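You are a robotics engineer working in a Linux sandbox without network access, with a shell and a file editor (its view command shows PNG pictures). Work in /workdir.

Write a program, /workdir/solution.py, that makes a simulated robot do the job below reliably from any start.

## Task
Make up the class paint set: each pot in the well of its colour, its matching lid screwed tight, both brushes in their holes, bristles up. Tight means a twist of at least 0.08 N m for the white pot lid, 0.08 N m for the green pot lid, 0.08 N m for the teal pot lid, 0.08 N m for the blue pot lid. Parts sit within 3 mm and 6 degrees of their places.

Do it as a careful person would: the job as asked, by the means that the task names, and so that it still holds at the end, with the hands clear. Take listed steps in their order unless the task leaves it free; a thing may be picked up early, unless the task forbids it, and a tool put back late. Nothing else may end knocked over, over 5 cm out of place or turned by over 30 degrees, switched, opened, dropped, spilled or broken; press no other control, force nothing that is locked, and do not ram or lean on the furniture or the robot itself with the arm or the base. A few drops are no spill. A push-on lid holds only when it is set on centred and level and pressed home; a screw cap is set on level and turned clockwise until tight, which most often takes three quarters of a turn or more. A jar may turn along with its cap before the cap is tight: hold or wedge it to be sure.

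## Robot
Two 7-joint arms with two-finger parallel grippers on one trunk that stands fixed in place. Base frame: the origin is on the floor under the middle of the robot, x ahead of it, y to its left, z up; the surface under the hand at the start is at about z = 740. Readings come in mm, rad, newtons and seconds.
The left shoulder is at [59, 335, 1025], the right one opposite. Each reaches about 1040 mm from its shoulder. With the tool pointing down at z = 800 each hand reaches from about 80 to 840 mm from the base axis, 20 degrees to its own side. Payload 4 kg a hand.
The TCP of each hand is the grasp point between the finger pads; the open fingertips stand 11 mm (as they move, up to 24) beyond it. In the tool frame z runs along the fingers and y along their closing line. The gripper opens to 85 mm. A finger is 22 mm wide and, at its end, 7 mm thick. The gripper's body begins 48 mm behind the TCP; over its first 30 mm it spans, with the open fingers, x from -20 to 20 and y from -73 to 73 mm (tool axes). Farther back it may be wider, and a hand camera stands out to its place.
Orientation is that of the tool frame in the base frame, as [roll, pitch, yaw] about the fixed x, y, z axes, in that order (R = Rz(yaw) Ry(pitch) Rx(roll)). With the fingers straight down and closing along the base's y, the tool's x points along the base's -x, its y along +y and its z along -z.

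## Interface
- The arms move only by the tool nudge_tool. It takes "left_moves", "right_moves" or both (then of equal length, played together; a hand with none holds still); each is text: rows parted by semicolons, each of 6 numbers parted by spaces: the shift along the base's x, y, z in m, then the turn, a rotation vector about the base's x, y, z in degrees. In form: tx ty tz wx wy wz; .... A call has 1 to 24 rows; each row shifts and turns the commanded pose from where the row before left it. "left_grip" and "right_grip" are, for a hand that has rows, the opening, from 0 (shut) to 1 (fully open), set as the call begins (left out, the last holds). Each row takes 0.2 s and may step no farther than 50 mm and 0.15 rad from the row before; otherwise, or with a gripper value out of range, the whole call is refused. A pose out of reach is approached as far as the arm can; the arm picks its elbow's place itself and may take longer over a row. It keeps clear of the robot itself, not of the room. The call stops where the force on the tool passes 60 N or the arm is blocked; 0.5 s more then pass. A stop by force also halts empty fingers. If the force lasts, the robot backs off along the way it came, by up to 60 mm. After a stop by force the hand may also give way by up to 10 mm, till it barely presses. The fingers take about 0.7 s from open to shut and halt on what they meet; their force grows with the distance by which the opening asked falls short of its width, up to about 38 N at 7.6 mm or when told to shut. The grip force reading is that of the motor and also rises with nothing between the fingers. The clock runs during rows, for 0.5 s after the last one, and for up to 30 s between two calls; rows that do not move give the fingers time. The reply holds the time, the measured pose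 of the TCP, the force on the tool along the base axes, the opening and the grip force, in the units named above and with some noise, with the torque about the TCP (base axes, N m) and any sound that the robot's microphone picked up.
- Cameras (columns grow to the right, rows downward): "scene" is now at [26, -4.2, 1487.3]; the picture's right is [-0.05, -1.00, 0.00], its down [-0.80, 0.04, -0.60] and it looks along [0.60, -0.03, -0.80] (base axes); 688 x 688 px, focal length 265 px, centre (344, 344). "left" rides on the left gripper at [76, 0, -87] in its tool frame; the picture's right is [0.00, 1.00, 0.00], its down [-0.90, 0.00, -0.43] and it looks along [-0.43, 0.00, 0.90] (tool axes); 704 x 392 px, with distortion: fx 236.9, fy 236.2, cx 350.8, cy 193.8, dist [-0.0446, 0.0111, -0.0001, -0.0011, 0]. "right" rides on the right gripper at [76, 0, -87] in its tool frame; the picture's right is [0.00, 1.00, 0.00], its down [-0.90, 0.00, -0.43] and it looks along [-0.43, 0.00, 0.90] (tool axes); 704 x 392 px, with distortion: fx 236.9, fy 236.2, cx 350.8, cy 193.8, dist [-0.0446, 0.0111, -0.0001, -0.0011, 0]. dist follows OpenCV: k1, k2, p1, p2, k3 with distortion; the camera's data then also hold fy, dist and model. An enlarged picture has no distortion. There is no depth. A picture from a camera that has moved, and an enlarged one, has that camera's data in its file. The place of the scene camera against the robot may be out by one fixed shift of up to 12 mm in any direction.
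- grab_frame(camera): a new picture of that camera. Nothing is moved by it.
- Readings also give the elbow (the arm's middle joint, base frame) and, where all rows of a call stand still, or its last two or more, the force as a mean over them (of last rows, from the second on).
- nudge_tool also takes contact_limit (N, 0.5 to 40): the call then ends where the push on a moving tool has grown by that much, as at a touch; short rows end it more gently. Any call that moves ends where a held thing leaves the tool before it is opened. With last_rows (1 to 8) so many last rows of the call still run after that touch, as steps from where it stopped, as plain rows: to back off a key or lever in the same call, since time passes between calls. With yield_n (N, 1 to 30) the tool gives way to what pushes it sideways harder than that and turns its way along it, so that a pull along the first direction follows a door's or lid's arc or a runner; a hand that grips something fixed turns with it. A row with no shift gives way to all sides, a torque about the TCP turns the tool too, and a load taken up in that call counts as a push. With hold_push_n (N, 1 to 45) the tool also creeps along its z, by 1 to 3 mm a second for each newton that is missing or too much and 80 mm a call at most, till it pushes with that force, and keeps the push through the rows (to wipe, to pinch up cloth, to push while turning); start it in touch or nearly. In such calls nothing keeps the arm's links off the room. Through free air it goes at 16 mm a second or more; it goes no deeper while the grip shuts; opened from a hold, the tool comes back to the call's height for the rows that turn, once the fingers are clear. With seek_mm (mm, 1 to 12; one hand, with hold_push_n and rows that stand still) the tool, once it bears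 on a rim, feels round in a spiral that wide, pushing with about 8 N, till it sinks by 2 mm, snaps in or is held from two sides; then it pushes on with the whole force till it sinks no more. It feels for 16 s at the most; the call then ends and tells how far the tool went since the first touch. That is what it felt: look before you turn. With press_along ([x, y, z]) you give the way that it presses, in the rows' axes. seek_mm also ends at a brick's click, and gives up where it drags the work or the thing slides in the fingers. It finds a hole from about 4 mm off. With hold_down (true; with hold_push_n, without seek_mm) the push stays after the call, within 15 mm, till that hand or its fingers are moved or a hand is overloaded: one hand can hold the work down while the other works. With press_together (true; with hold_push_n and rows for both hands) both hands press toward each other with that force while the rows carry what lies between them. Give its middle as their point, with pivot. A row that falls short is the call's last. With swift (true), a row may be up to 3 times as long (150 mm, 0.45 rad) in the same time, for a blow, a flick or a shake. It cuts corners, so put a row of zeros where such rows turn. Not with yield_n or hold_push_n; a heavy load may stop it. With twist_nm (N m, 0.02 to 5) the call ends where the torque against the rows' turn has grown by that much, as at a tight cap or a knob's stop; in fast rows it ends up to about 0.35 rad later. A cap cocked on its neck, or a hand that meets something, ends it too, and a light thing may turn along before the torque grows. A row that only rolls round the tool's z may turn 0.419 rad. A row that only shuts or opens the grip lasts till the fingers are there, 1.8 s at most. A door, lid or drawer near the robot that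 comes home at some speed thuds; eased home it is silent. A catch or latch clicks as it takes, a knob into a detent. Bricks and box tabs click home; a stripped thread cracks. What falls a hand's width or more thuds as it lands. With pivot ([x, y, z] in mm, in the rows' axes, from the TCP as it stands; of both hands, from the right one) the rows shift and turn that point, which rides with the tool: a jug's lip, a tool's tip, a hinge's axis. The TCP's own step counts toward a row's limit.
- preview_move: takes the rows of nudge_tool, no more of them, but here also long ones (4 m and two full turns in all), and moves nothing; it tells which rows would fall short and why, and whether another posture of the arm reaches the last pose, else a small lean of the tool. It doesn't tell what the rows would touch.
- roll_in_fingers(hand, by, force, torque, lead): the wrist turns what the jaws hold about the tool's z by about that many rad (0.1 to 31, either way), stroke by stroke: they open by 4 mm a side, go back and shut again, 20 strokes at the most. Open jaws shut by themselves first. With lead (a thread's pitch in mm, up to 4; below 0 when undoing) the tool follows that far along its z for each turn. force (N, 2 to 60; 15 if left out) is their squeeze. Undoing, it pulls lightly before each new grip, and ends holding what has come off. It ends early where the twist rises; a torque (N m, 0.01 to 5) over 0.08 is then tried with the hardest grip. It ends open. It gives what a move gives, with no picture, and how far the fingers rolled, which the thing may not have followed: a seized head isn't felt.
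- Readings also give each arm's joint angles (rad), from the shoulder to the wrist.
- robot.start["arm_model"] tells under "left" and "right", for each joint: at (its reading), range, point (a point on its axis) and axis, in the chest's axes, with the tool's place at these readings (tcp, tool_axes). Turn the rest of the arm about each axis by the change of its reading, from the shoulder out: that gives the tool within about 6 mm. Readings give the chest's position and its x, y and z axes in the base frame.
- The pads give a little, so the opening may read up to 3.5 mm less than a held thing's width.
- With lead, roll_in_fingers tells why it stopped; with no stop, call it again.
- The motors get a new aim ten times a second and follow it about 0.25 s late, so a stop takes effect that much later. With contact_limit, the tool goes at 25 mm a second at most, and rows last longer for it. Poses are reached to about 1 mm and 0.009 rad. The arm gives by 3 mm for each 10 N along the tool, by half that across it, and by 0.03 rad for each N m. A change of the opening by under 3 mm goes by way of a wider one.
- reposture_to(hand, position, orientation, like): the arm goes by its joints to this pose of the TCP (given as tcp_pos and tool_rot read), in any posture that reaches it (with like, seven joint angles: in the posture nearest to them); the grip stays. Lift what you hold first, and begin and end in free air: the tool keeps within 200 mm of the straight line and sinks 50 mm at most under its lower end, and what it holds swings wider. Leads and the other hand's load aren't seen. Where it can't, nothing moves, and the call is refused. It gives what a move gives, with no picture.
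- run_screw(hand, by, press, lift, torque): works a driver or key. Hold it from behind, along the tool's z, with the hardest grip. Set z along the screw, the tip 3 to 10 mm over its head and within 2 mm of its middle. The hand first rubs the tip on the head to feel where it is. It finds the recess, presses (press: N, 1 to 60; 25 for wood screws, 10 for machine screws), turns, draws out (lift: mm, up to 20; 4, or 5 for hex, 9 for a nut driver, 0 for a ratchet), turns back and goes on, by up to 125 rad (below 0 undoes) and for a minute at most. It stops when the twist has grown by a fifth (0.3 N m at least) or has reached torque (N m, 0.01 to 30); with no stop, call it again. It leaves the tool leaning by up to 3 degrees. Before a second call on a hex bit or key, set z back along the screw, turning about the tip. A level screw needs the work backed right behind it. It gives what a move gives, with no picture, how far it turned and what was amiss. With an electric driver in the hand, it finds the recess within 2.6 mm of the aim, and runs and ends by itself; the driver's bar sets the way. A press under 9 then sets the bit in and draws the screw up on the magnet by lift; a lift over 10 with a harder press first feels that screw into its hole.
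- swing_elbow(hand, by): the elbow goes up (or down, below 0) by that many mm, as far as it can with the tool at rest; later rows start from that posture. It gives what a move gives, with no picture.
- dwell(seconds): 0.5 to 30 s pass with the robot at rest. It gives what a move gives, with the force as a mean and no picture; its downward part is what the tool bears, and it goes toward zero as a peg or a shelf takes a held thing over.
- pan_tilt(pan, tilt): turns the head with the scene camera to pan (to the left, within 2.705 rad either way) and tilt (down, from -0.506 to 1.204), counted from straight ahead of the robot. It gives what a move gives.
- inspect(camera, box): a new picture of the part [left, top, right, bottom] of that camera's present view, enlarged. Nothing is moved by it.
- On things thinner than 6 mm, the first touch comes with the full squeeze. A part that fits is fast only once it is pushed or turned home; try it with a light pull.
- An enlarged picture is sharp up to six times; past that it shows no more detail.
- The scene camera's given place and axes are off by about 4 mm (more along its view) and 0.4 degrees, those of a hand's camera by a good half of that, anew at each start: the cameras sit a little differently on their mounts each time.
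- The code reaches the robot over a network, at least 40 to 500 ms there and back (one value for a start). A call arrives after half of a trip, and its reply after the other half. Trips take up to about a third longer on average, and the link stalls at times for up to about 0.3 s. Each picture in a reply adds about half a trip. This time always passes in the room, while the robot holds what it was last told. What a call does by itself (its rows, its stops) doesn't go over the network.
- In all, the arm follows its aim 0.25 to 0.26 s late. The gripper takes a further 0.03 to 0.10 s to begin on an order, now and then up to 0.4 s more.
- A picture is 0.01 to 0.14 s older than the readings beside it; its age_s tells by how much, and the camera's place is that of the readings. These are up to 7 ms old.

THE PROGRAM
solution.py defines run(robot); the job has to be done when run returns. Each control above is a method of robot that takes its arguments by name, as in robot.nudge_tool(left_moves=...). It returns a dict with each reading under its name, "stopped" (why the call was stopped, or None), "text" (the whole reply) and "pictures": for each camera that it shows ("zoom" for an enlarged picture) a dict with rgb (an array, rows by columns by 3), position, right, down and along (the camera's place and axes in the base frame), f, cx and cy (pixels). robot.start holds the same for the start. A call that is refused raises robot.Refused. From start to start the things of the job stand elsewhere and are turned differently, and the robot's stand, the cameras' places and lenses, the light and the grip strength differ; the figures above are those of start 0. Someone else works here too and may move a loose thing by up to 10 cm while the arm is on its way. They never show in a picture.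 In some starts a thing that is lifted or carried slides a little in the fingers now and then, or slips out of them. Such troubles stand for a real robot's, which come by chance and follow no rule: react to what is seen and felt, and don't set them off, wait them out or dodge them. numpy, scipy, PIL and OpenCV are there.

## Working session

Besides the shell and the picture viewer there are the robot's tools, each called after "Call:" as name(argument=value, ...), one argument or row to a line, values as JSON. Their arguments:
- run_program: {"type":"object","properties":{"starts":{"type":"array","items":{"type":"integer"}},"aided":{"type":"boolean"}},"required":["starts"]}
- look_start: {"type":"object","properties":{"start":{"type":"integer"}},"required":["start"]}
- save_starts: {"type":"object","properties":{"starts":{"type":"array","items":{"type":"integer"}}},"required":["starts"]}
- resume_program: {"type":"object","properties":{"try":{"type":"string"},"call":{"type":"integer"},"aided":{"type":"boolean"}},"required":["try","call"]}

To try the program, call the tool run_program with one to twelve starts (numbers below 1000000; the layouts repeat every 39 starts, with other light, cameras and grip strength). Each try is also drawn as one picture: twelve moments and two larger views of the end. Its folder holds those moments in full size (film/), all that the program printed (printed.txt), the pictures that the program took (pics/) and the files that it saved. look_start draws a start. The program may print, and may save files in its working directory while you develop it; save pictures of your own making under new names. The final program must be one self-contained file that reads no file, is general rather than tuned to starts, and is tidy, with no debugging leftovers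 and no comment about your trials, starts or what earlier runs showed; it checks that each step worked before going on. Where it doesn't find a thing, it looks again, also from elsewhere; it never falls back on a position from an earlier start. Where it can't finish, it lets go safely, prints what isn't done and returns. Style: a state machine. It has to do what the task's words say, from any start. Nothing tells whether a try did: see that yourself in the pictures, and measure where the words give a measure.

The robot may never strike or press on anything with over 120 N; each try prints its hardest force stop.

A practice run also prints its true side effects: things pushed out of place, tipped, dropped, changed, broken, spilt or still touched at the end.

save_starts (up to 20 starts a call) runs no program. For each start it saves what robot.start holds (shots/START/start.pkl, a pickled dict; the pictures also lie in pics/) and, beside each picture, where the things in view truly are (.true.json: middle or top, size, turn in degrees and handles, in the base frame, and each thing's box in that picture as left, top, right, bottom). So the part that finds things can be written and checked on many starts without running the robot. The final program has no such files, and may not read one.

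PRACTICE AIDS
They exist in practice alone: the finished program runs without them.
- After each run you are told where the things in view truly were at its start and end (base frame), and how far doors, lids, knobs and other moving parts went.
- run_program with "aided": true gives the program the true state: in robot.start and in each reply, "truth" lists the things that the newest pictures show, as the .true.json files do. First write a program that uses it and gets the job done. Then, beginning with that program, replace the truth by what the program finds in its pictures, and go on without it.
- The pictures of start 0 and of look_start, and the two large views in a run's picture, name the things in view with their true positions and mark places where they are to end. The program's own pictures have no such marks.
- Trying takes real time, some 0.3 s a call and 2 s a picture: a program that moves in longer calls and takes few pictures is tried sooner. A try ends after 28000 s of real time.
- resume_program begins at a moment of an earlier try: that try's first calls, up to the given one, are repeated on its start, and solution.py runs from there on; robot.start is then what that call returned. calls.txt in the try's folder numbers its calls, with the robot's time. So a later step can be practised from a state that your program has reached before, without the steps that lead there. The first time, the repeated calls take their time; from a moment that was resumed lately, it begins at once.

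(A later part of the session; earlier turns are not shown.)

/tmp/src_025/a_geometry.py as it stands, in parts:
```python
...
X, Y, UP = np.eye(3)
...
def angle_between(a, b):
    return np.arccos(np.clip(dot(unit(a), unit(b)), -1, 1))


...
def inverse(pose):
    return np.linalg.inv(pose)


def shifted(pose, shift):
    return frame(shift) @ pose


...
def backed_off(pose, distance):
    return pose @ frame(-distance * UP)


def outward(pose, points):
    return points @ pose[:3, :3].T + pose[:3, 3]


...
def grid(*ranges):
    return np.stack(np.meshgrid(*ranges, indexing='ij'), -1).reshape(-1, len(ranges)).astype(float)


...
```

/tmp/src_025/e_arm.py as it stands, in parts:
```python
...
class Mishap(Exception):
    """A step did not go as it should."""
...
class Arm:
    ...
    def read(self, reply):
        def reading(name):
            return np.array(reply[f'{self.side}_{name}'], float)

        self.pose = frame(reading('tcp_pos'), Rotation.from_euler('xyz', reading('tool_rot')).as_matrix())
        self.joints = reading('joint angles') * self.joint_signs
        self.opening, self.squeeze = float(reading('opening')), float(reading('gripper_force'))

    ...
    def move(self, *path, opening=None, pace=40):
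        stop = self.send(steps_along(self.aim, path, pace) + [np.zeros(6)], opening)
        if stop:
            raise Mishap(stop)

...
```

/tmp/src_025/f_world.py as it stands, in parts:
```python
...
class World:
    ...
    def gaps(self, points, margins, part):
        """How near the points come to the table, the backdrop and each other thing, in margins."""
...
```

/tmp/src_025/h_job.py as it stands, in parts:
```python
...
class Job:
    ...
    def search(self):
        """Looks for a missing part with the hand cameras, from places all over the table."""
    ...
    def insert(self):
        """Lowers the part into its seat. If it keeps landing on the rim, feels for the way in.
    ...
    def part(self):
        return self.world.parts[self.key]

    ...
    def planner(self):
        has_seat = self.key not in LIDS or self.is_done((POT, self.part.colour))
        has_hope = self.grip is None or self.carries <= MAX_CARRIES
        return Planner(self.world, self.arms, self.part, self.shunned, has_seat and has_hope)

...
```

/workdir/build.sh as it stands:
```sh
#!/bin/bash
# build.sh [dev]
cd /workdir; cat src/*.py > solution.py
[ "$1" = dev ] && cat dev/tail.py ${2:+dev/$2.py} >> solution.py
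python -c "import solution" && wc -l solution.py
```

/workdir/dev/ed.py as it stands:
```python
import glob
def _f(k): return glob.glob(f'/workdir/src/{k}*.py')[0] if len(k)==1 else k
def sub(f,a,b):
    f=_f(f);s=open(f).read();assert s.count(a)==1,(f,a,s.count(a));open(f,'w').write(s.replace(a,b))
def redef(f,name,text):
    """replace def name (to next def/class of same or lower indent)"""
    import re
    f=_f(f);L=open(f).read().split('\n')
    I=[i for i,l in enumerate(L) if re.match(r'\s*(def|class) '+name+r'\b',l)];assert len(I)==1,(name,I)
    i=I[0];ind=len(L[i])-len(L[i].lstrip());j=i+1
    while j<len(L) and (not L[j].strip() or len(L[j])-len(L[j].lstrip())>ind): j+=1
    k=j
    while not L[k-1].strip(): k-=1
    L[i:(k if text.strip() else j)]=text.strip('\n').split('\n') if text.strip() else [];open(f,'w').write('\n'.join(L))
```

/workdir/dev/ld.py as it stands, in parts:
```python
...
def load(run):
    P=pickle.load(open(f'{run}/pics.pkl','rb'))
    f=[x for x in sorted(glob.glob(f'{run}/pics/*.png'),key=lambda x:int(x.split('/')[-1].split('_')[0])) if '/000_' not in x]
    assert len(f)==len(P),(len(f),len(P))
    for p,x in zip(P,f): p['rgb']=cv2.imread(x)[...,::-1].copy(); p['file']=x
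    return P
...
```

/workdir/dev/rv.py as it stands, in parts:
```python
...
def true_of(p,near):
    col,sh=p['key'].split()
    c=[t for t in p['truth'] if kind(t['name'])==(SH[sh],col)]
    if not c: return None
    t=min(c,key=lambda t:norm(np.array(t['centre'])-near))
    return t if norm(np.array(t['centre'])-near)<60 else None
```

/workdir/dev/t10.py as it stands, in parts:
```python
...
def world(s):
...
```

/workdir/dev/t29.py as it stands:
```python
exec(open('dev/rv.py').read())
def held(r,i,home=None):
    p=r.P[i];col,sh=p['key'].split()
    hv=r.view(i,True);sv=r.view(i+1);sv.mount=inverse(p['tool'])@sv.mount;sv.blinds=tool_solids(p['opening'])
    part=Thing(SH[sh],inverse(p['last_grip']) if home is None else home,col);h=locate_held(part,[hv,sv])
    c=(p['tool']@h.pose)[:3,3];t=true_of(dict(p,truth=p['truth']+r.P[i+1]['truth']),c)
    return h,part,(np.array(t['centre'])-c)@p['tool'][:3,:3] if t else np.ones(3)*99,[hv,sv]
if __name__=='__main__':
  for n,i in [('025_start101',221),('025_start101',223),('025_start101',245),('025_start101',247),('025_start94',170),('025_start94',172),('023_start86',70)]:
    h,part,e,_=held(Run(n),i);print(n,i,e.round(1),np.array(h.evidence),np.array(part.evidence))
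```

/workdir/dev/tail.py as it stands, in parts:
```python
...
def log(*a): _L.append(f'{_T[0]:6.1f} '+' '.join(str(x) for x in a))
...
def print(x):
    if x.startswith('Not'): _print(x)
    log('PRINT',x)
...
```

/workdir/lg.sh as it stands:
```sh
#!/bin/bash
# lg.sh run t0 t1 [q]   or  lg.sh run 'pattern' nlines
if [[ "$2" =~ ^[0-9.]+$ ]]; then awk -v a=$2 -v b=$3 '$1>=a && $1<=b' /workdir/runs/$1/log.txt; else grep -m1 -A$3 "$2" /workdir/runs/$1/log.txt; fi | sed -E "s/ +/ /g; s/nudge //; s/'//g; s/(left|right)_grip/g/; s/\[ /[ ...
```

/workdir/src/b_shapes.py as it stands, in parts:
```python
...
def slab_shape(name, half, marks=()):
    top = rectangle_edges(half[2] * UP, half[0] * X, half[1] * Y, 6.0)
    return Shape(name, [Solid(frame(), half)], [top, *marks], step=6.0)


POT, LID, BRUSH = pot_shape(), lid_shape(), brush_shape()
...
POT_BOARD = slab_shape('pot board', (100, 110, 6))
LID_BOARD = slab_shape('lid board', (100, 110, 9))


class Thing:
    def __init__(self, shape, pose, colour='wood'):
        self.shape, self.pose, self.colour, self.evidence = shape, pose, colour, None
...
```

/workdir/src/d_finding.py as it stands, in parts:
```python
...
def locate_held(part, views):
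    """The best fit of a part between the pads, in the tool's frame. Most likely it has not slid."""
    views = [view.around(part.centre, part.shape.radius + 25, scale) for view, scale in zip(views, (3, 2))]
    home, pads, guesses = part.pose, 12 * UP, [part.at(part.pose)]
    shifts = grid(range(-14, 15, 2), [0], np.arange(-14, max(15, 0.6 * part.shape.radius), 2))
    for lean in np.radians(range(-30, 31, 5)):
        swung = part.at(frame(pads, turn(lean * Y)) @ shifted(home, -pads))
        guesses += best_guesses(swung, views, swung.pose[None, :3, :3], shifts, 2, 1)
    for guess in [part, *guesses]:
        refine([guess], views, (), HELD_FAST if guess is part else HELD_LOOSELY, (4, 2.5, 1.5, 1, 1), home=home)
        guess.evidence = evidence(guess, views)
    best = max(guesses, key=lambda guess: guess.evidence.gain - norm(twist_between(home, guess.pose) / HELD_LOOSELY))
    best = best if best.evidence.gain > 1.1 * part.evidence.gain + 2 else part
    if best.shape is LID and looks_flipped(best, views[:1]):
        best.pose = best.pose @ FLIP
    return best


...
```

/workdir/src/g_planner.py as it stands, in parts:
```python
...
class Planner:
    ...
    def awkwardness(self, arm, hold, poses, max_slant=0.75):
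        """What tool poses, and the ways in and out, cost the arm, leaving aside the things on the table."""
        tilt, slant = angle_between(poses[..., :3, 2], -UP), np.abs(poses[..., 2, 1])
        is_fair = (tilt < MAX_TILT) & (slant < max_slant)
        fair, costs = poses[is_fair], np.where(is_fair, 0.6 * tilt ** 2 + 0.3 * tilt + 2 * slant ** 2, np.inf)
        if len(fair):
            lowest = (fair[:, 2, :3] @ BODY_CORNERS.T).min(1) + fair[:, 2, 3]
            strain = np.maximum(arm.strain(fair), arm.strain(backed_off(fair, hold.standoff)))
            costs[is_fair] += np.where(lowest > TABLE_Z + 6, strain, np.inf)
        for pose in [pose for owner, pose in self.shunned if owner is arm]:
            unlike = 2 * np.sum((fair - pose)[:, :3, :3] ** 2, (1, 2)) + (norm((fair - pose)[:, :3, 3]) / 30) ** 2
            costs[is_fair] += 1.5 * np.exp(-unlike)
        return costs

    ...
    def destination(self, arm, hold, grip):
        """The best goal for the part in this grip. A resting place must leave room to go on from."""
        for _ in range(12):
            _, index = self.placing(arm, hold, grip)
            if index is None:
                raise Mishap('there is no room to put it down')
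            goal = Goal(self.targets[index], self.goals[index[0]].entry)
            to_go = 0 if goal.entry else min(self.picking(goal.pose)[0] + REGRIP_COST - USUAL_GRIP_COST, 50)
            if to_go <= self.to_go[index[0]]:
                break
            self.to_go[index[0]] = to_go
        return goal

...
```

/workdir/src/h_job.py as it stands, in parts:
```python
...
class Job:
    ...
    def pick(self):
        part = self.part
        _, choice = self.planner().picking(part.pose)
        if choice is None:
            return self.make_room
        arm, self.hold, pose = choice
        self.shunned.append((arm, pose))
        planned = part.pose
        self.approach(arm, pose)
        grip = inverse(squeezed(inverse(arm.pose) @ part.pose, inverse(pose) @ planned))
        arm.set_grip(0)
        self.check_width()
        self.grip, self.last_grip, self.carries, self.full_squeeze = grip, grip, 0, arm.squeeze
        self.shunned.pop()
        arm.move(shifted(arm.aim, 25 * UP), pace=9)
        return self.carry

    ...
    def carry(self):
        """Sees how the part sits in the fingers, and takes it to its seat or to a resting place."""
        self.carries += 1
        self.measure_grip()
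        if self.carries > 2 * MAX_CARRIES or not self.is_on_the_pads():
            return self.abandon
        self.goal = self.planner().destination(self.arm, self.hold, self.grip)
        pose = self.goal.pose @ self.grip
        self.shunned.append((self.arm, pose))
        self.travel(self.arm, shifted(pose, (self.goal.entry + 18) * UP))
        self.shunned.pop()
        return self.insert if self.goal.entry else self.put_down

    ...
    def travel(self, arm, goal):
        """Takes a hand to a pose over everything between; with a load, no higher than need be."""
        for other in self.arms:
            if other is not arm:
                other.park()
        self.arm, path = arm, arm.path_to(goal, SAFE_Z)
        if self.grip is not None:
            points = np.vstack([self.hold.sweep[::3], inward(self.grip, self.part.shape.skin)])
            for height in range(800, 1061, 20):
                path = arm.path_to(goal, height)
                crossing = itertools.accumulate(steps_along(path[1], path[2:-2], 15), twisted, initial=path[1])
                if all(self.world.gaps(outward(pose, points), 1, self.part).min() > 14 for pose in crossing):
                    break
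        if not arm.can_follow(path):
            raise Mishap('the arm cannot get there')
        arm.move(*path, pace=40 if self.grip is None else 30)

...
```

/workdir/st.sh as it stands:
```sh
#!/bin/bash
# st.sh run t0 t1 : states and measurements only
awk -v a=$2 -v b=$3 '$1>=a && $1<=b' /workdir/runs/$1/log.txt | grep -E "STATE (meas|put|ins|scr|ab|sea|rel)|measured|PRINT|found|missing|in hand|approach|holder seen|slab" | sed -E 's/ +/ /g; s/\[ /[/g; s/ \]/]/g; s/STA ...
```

View /workdir/v/a.png

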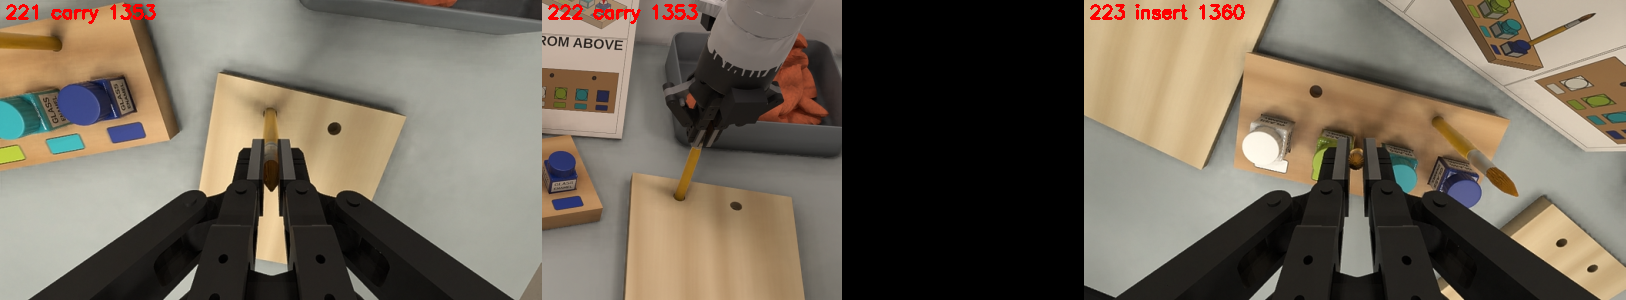

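```bash
cd /workdir && python - <<'E'
import sys
sys.path.insert(0,'dev')
from ed import *
sub('d','shifts = grid(range(-14, 15, 2), [0], np.arange(-14, max(15, 0.6 * part.shape.radius), 2))','shifts = grid(range(-20, 21, 2), [0], range(-14, HOVER[part.shape] + 3, 2))')
sub('b','''LID_BOARD = slab_shape('lid board', (100, 110, 9))
''','''LID_BOARD = slab_shape('lid board', (100, 110, 9))

# A held part is kept as high above other things as it can slide down and yet stay in the fingers.
HOVER = {POT: 18, LID: 18, BRUSH: 54}
''')
sub('g','''            strain = np.maximum(arm.strain(fair), arm.strain(backed_off(fair, hold.standoff)))
''','''            ends = fair, backed_off(fair, hold.standoff), shifted(fair, (HOVER[self.part.shape] + 12) * UP)
            strain = np.max([arm.strain(end) for end in ends], 0)
''')
sub('g','''        """The best goal for the part in this grip. A resting place must leave room to go on from."""''','''        """The best goal, if any, for the part in this grip. A resting place must leave room to go on from."""''')
sub('g','''                raise Mishap('there is no room to put it down')
''','''                return None
''')
sub('h','arm.move(shifted(arm.aim, 25 * UP), pace=9)','arm.move(shifted(arm.aim, (HOVER[part.shape] + 7) * UP), pace=9)')
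sub('h','''        self.goal = self.planner().destination(self.arm, self.hold, self.grip)
''','''        self.goal = self.planner().destination(self.arm, self.hold, self.grip)
        if self.goal is None:
            return self.abandon
''')
sub('h','(self.goal.entry + 18) * UP','(self.goal.entry + HOVER[self.part.shape]) * UP')
sub('h','''                if all(self.world.gaps(outward(pose, points), 1, self.part).min() > 14 for pose in crossing):
''','''                if all(self.world.gaps(outward(pose, points) - sag * UP, 1, self.part).min() > 14
                       for pose in crossing for sag in (0, HOVER[self.part.shape] - 16)):
''')
E
python dev/t29.py; for s in 101 92; do grep -B3 "cannot get there" runs/025_start$s/log.txt | grep "PREVIEW\|measured" | cut -c1-200; done; grep -c "STATE search" runs/02[35]*/log.txt | grep -v ":0"; grep -h " ev wood holder" runs/025_*/log.txt | awk '{print $NF}' | sort -n | head -2; ./st.sh 025_start101 700 1200 | grep -v "in hand\|holder seen\|release\|approach" | cut -c1-100
```

```text
025_start101 221 [-2.4  0.2 11.3] [63.72  0.77  0.67] [48.63  0.69  0.6 ]
025_start101 223 [-8.2  1.2 13.8] [62.48  0.76  0.79] [-16.99   0.11   0.18]
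025_start101 245 [1.5 1.1 1.6] [83.78  0.72  0.82] [53.42  0.57  0.72]
025_start101 247 [-1.7 -0.1  1.4] [13.57  0.77  0.3 ] [-7.45  0.17  0.11]
025_start94 170 [ 0.1 -0.1  1. ] [93.75  0.81  0.72] [93.75  0.81  0.72]
025_start94 172 [17.7 33.8 34.7] [-8.55  0.25  0.1 ] [-22.47   0.13   0.11]
023_start86 70 [0.8 0.  0.4] [109.19   0.86   0.77] [-1.59  0.14  0.59]
 865.0  measured blue lid [417.49  52.74 746.02] [ 0.   -0.01 -1.  ]
 865.0   PREVIEW left hand would fall short row 7, 8 (row 7: joint 6 at its end (1 is at the shoulder); short by 12.0 mm and 0.07 rad; another posture of the arm reaches the last pose)
 822.1  measured white lid [ 484.91 -417.6   746.36] [-0.01  0.01 -1.  ]
 822.1   PREVIEW right hand would fall short row 7 (row 7: joint 6 at its end (1 is at the shoulder); short by 4.0 mm and 0.035 rad; another posture of the arm reaches the last pose)
0.87
0.87
 726.7 #421 l nudge {'twist_nm': 0.1} [627. 54.6 821.1] F [-0.2 -0.6 2.1] Mz -0.0 op 33.9 21.2 q [0.
 731.0 #423 l nudge {'twist_nm': 0.2} [627. 53.8 821.] F [0.1 -0.7 0.4] Mz 0.1 op 33.9 41.9 q [0.3 1
 741.2 measured green lid [627.1 54.0 800.5] [0.0 -0.0 1.]
 749.2 measure blue lid pic 130
 757.8 measured blue lid [627.6 -408.5 746.8] [0.0 0. -1.]
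 781.8 #456 r nudge [483.6 -145.6 821.5] F [0.3 0.1 0.4] Mz -0.0 op 0.0 35.4 q [0.6 0.5 0.2 2.2 -1.3
 781.8 PRINT carry, blue lid: stopped in row 16 (right hand): the held thing left the tool; the comm
 795.5 found blue lid [565.6 -262.2 764.5] [-0.0 0.0 -1.] [58.3 0.7 0.9]
 795.5 measure blue lid pic 138
 805.3 measured blue lid [565.8 -262.3 763.9] [0.0 -0. -1.]
 837.9 #488 l nudge [395.4 25.9 786.1] F [-0.7 -0.1 0.3] Mz 0.0 op 0.2 35.4 q [1. 0.9 -0.2 1.7 0.9 1
 837.9 PRINT carry, blue lid: stopped in row 24 (left hand): the held thing left the tool; the comma
 854.4 found blue lid [416.8 52.6 746.5] [-0.0 -0. -1.] [70.6 0.8 0.9]
 854.4 measure blue lid pic 146
 865.0 measured blue lid [417.4 52.7 746.0] [0. -0.0 -1.]
 865.0 PRINT pick, blue lid: the arm cannot get there
 875.4 measure teal lid pic 151
 885.0 measured teal lid [442.5 -58.5 746.3] [0.0 0.0 1.]
 912.2 insert teal lid pic 156
 929.6 measure teal lid pic 162
 940.2 measured teal lid [646.4 -9. 804.8] [0.0 0.0 1.]
 940.2 screw teal lid pic 164
 993.3 #574 r nudge {'twist_nm': 0.1} [646.7 -9.9 821.] F [-0.3 -0.3 0.1] Mz -0.0 op 33.9 20.3 q [0.
 996.5 #576 r nudge {'twist_nm': 0.2} [646.7 -9.8 821.4] F [0. 0.9 0.3] Mz 0.0 op 33.9 42.4 q [0.5 1
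1006.7 measured teal lid [646.4 -9.2 800.4] [0.0 0. 1.]
1015.1 measure blue lid pic 170
1024.8 measured blue lid [417.4 52.4 746.7] [0.0 -0.0 -1.]
1056.0 #613 r nudge [400. 90.1 801.2] F [-1.4 2.7 0.7] Mz 0.0 op 0.1 34.4 q [0.6 0.9 -0.5 1.4 0.3 0.
1056.0 PRINT carry, blue lid: stopped in row 16 (right hand): the held thing left the tool; the comm
1071.8 found blue lid [430.3 57.5 746.5] [-0.0 -0.0 -1.] [70.2 0.8 0.9]
1071.8 measure blue lid pic 178
1082.5 measured blue lid [430.9 57.4 746.0] [0.0 -0. -1.]
1116.4 put_down blue lid pic 183
1133.2 measure blue lid pic 188
1143.0 measured blue lid [409.5 -121.0 757.0] [-1. -0.0 -0.]
1177.7 insert blue lid pic 193
1196.6 measure blue lid pic 199
```

```bash
cd /workdir && cat > dev/t30.py <<'E'
import glob,re,sys,collections,numpy as np
C=collections.defaultdict(lambda:[0,0,[]])
for d in sorted(sum([glob.glob(f'runs/{a}_*') for a in sys.argv[1:]],[])):
    key=None;cur=None;ax=None
    for l in open(d+'/log.txt'):
        if 'STATE' in l: st=l.split()[2];key=l.split()[4]
        if ' measured ' in l: ax=float(l.strip().rstrip(']').split()[-1])
        if 'approach fix' in l and st=='pick':
            z=float(re.search(r'tool z \[(.*)\]',l).group(1).split()[-1]);w=l.split()[-1]
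            cur=(key,w,'up' if ax>.95 else 'down' if ax<-.95 else 'side' if abs(ax)<.2 else 'lean',int(np.degrees(np.arccos(-z))+3)//20*20);C[cur][0]+=1
        if 'PRINT' in l and ('left the tool' in l or 'not in the fingers' in l) and cur: C[cur][1]+=1;C[cur][2].append(d.split('start')[1]+l.split()[2][0]);cur=None
for k in sorted(C): print(*k,*C[k][:2],*C[k][2])
E
python dev/t30.py 015 016 017 023 025
```

```text
Traceback (most recent call last):
  File "/workdir/dev/t30.py", line 7, in <module>
    if ' measured ' in l: ax=float(l.strip().rstrip(']').split()[-1])
                             ~~~~~^^^^^^^^^^^^^^^^^^^^^^^^^^^^^^^^^^^
ValueError: could not convert string to float: 'on'
```

```bash
cd /workdir && sed -i "s/if ' measured ' in l:/if l.split()[1]=='measured':/" dev/t30.py && python dev/t30.py 015 016 017 023 025
```

```text
Traceback (most recent call last):
  File "/workdir/dev/t30.py", line 7, in <module>
    if l.split()[1]=='measured': ax=float(l.strip().rstrip(']').split()[-1])
       ~~~~~~~~~^^^
IndexError: list index out of range
```

```bash
cd /workdir && sed -i "s/l.split()\[1\]=='measured'/l.split()[1:2]==['measured']/" dev/t30.py && python dev/t30.py 015 016 017 023 025
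```

```text
brush 11.5 side 0 21 1 50p
brush 11.5 side 20 4 0
brush 11.5 up 0 110 2 101s 94a
brush 11.5 up 20 7 1 89c
brush 11.5 up 40 1 0
lid 34 down 20 2 0
lid 34 down 40 20 4 101c 101c 101c 91p
lid 34 down 60 1 0
lid 34 lean 0 14 0
lid 34 lean 20 13 0
lid 34 lean 40 1 0
lid 34 side 0 1 0
lid 34 side 20 3 0
lid 34 side 40 21 0
lid 34 up 0 182 0
lid 34 up 20 7 0
lid 34 up 40 1 0
pot 36 down 40 2 0
pot 36 lean 0 3 0
pot 36 lean 20 3 0
pot 36 lean 40 1 0
pot 36 side 0 50 2 17c 101p
pot 36 side 20 10 0
pot 36 side 40 47 0
pot 36 side 60 10 0
pot 36 up 0 186 11 12c 12c 15c 16c 17c 51c 51c 86c 87c 90c 98c
pot 36 up 20 11 3 8c 8c 47c
pot 52 side 0 5 0
pot 52 side 60 1 0
```

```bash
cd /workdir && cat > dev/t31.py <<'E'
# pad cover of flipped lids at first in-hand look
exec(open('dev/rv.py').read())
for d in sorted(sum([glob.glob(f'runs/{a}_*') for a in sys.argv[1:]],[])):
    P=pickle.load(open(d+'/pics.pkl','rb'))
    for i,p in enumerate(P[1:-3],1):
        if p['state']=='carry' and P[i-1]['state']=='pick' and 'lid' in p['key']:
            h=inverse(p['last_grip']);w=p['tool']@h
            if w[2,2]>-.9: continue
            z=outward(h,grid([0],[0],np.arange(-6.4,6.5,.2)));ins=np.minimum(11-abs(z[:,0]),23.5-z[:,2])
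            print(d[5:],int(p['t']),h[[0,2],3].round(1),'tilt',int(np.degrees(angle_between(p['tool'][:3,2],-UP))),'cover',round((ins>0).sum()*.2,1),'inset',ins.max().round(1),P[i+2]['state'])
E
python dev/t31.py 015 016 017 022 023 025; ./lg.sh 025_start101 768 782;  ./lg.sh 025_start101 1040 1056; grep -B9 "PRINT put_down" runs/025_start91/log.txt | sed -E 's/ +/ /g; s/ q \[.*\]//' | cut -c1-120
```

```text
015_start29 845 [ 8.2 22.2] tilt 39 cover 8.2 inset 6.2 put_down
015_start33 780 [-7.7 24. ] tilt 50 cover 5.8 inset 3.6 put_down
015_start5 559 [ 8.5 21.9] tilt 40 cover 8.6 inset 6.5 put_down
016_start15 645 [-7.7 22.5] tilt 49 cover 8.0 inset 5.1 put_down
016_start17 687 [ 8.3 21.9] tilt 39 cover 8.6 inset 6.6 put_down
016_start23 745 [-8.  22.5] tilt 49 cover 8.0 inset 5.1 put_down
016_start24 594 [-8.6 20.8] tilt 49 cover 9.6 inset 6.8 put_down
016_start8 822 [-7.5 21.5] tilt 50 cover 9.6 inset 6.1 put_down
017_start47 948 [-8.5 22.3] tilt 50 cover 8.4 inset 5.3 put_down
017_start62 851 [ 8.6 22.3] tilt 40 cover 8.2 inset 6.2 survey
022_start53 1180 [ 7.6 22.6] tilt 39 cover 7.6 inset 5.8 put_down
022_start53 1368 [ 8.5 22.6] tilt 39 cover 7.6 inset 5.8 put_down
023_start82 572 [-8.6 22.2] tilt 49 cover 8.6 inset 5.4 put_down
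023_start83 668 [ 9.1 21.3] tilt 39 cover 9.4 inset 6.0 put_down
023_start86 897 [-8.  21.7] tilt 50 cover 9.2 inset 5.9 put_down
025_start101 775 [ 8.2 22.8] tilt 40 cover 7.4 inset 5.6 survey
025_start101 829 [-7.8 22.2] tilt 50 cover 8.6 inset 5.4 survey
025_start101 1050 [-7.9 21.6] tilt 50 cover 9.4 inset 6.0 survey
025_start101 1107 [-6.9 21.4] tilt 50 cover 9.8 inset 6.2 put_down
025_start91 660 [ 6.3 23.3] tilt 20 cover 6.8 inset 5.7 put_down
025_start91 832 [ 7.8 22.8] tilt 39 cover 7.4 inset 5.6 survey
025_start91 894 [-8.7 22. ] tilt 50 cover 9.0 inset 5.7 put_down
025_start92 640 [ 7.9 21.8] tilt 29 cover 8.4 inset 6.3 put_down
025_start92 852 [ 8.1 22.1] tilt 39 cover 8.4 inset 6.3 put_down
025_start93 663 [-7.3 19.2] tilt 59 cover 10.8 inset 7.5 put_down
 769.5 #449 r {g: 0.51} [608.5 -437. 799.5] F [-0.3 0.5 0.2] Mz 0.01 op 43.6 0.0 
 772.1 #450 r {cl: 4} [622.9 -416.9 769.2] F [0.4 -1.1 -0.2] Mz -0.01 op 43.6 0.0 
 772.1 approach fix [0.2 -1.51 -0.] err [-0.4 -0.4 0.9 0.2 0.1 0.3] tool z [0.37 0.53 -0.77] w 34
 773.6 #451 r {g: 0.0} [622.5 -416.9 768.9] F [-0.2 -0.6 -1.] Mz -0.02 op 33.5 42.9 
 775.2 #452 r [622.8 -416.8 794.3] F [-0.4 -0.2 0.8] Mz -0.04 op 33.5 43.0 
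 775.2 STATE carry blue lid pic 133
 775.2 in hand [-0.5 0.1 -0.1 -0. 0.6 0.]
 781.8 #456 r [483.6 -145.6 821.5] F [0.3 0.1 0.4] Mz -0.01 op 0.0 35.4 STOP 16: the held thing left the tool; the commanded pose is now the measured 
 781.8 PRINT carry, blue lid: STOP 16: the held thing left the tool; the commanded pose is now the measured one
 781.8 STATE recover blue lid pic 135
1040.5 #603 r [418.6 9.7 932.2] F [0. 0.1 0.8] Mz 0.01 op 42.5 0.0 
1042.5 #604 r [418.3 10. 792.3] F [-0.1 0.6 -0.6] Mz -0.01 op 42.5 0.0 
1044.2 #606 r {g: 0.51} [417.2 9.7 792.6] F [-1.4 0.5 0.4] Mz -0.02 op 42.5 0.1 
1046.8 #607 r {cl: 4} [416.5 40.9 766.4] F [0.7 0.6 0.4] Mz -0.05 op 42.5 0.1 
1046.8 approach fix [-0.68 -0.04 -0.] err [-0.3 0. -0.2 0.1 0. -0.1] tool z [-0. 0.77 -0.64] w 34
1048.3 #608 r {g: 0.0} [416.9 40.7 766.8] F [-0.6 0. -0.7] Mz -0.02 op 33.5 44.0 
1050.0 #609 r [416.7 40.5 791.2] F [0.4 0.6 -0.7] Mz -0.01 op 33.5 44.2 
1050.0 STATE carry blue lid pic 173
1050.0 in hand [0. -0.8 0.2 -0. 0.1 -0.]
1056.0 #613 r [400. 90.1 801.2] F [-1.4 2.7 0.7] Mz 0.01 op 0.1 34.4 STOP 16: the held thing left the tool; the commanded pose is now the measured one
1056.0 PRINT carry, blue lid: STOP 16: the held thing left the tool; the commanded pose is now the measured one
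1056.0 STATE recover blue lid pic 175
 827.6 #488 r nudge {'right_grip': 0.51} [ 443.3 -293.1 798.7] F [-0.2 0.2 -0.3] Mz 0.02 op 42.7 0.1 
 830.0 #489 r nudge {'contact_limit': 4} [ 419.2 -298.6 769. ] F [ 1. -0.3 0. ] Mz 0.02 op 42.7 0.0 
 830.0 approach fix [ 0.54 -0.08 0. ] err [0.8 0.3 0.7 0. 0.1 0. ] tool z [-0.63 -0.15 -0.77] w 34
 831.4 #490 r nudge {'right_grip': 0.0} [ 419.6 -298.5 769.4] F [0.1 0. 0.7] Mz 0.02 op 33.8 20.6 
 832.9 #491 r nudge [ 418.9 -298.8 794.1] F [ 0. -0.5 -0.3] Mz -0.01 op 33.8 20.6 
 832.9 STATE carry white lid pic 144
 832.9 in hand [-0.1 -0.2 0.4 0. 0.8 -0. ]
 840.6 #495 r nudge [394. 144.2 783.6] F [ 0.2 0.1 -0.2] Mz 0.01 op 12.1 1.7 
 840.6 STATE put_down white lid pic 146
 840.6 PRINT put_down, white lid: it is not in the fingers
```

```bash
cd /workdir && ./build.sh dev; rm -rf /tmp/src_026; cp -r src /tmp/src_026
```

```text
1829 solution.py
```

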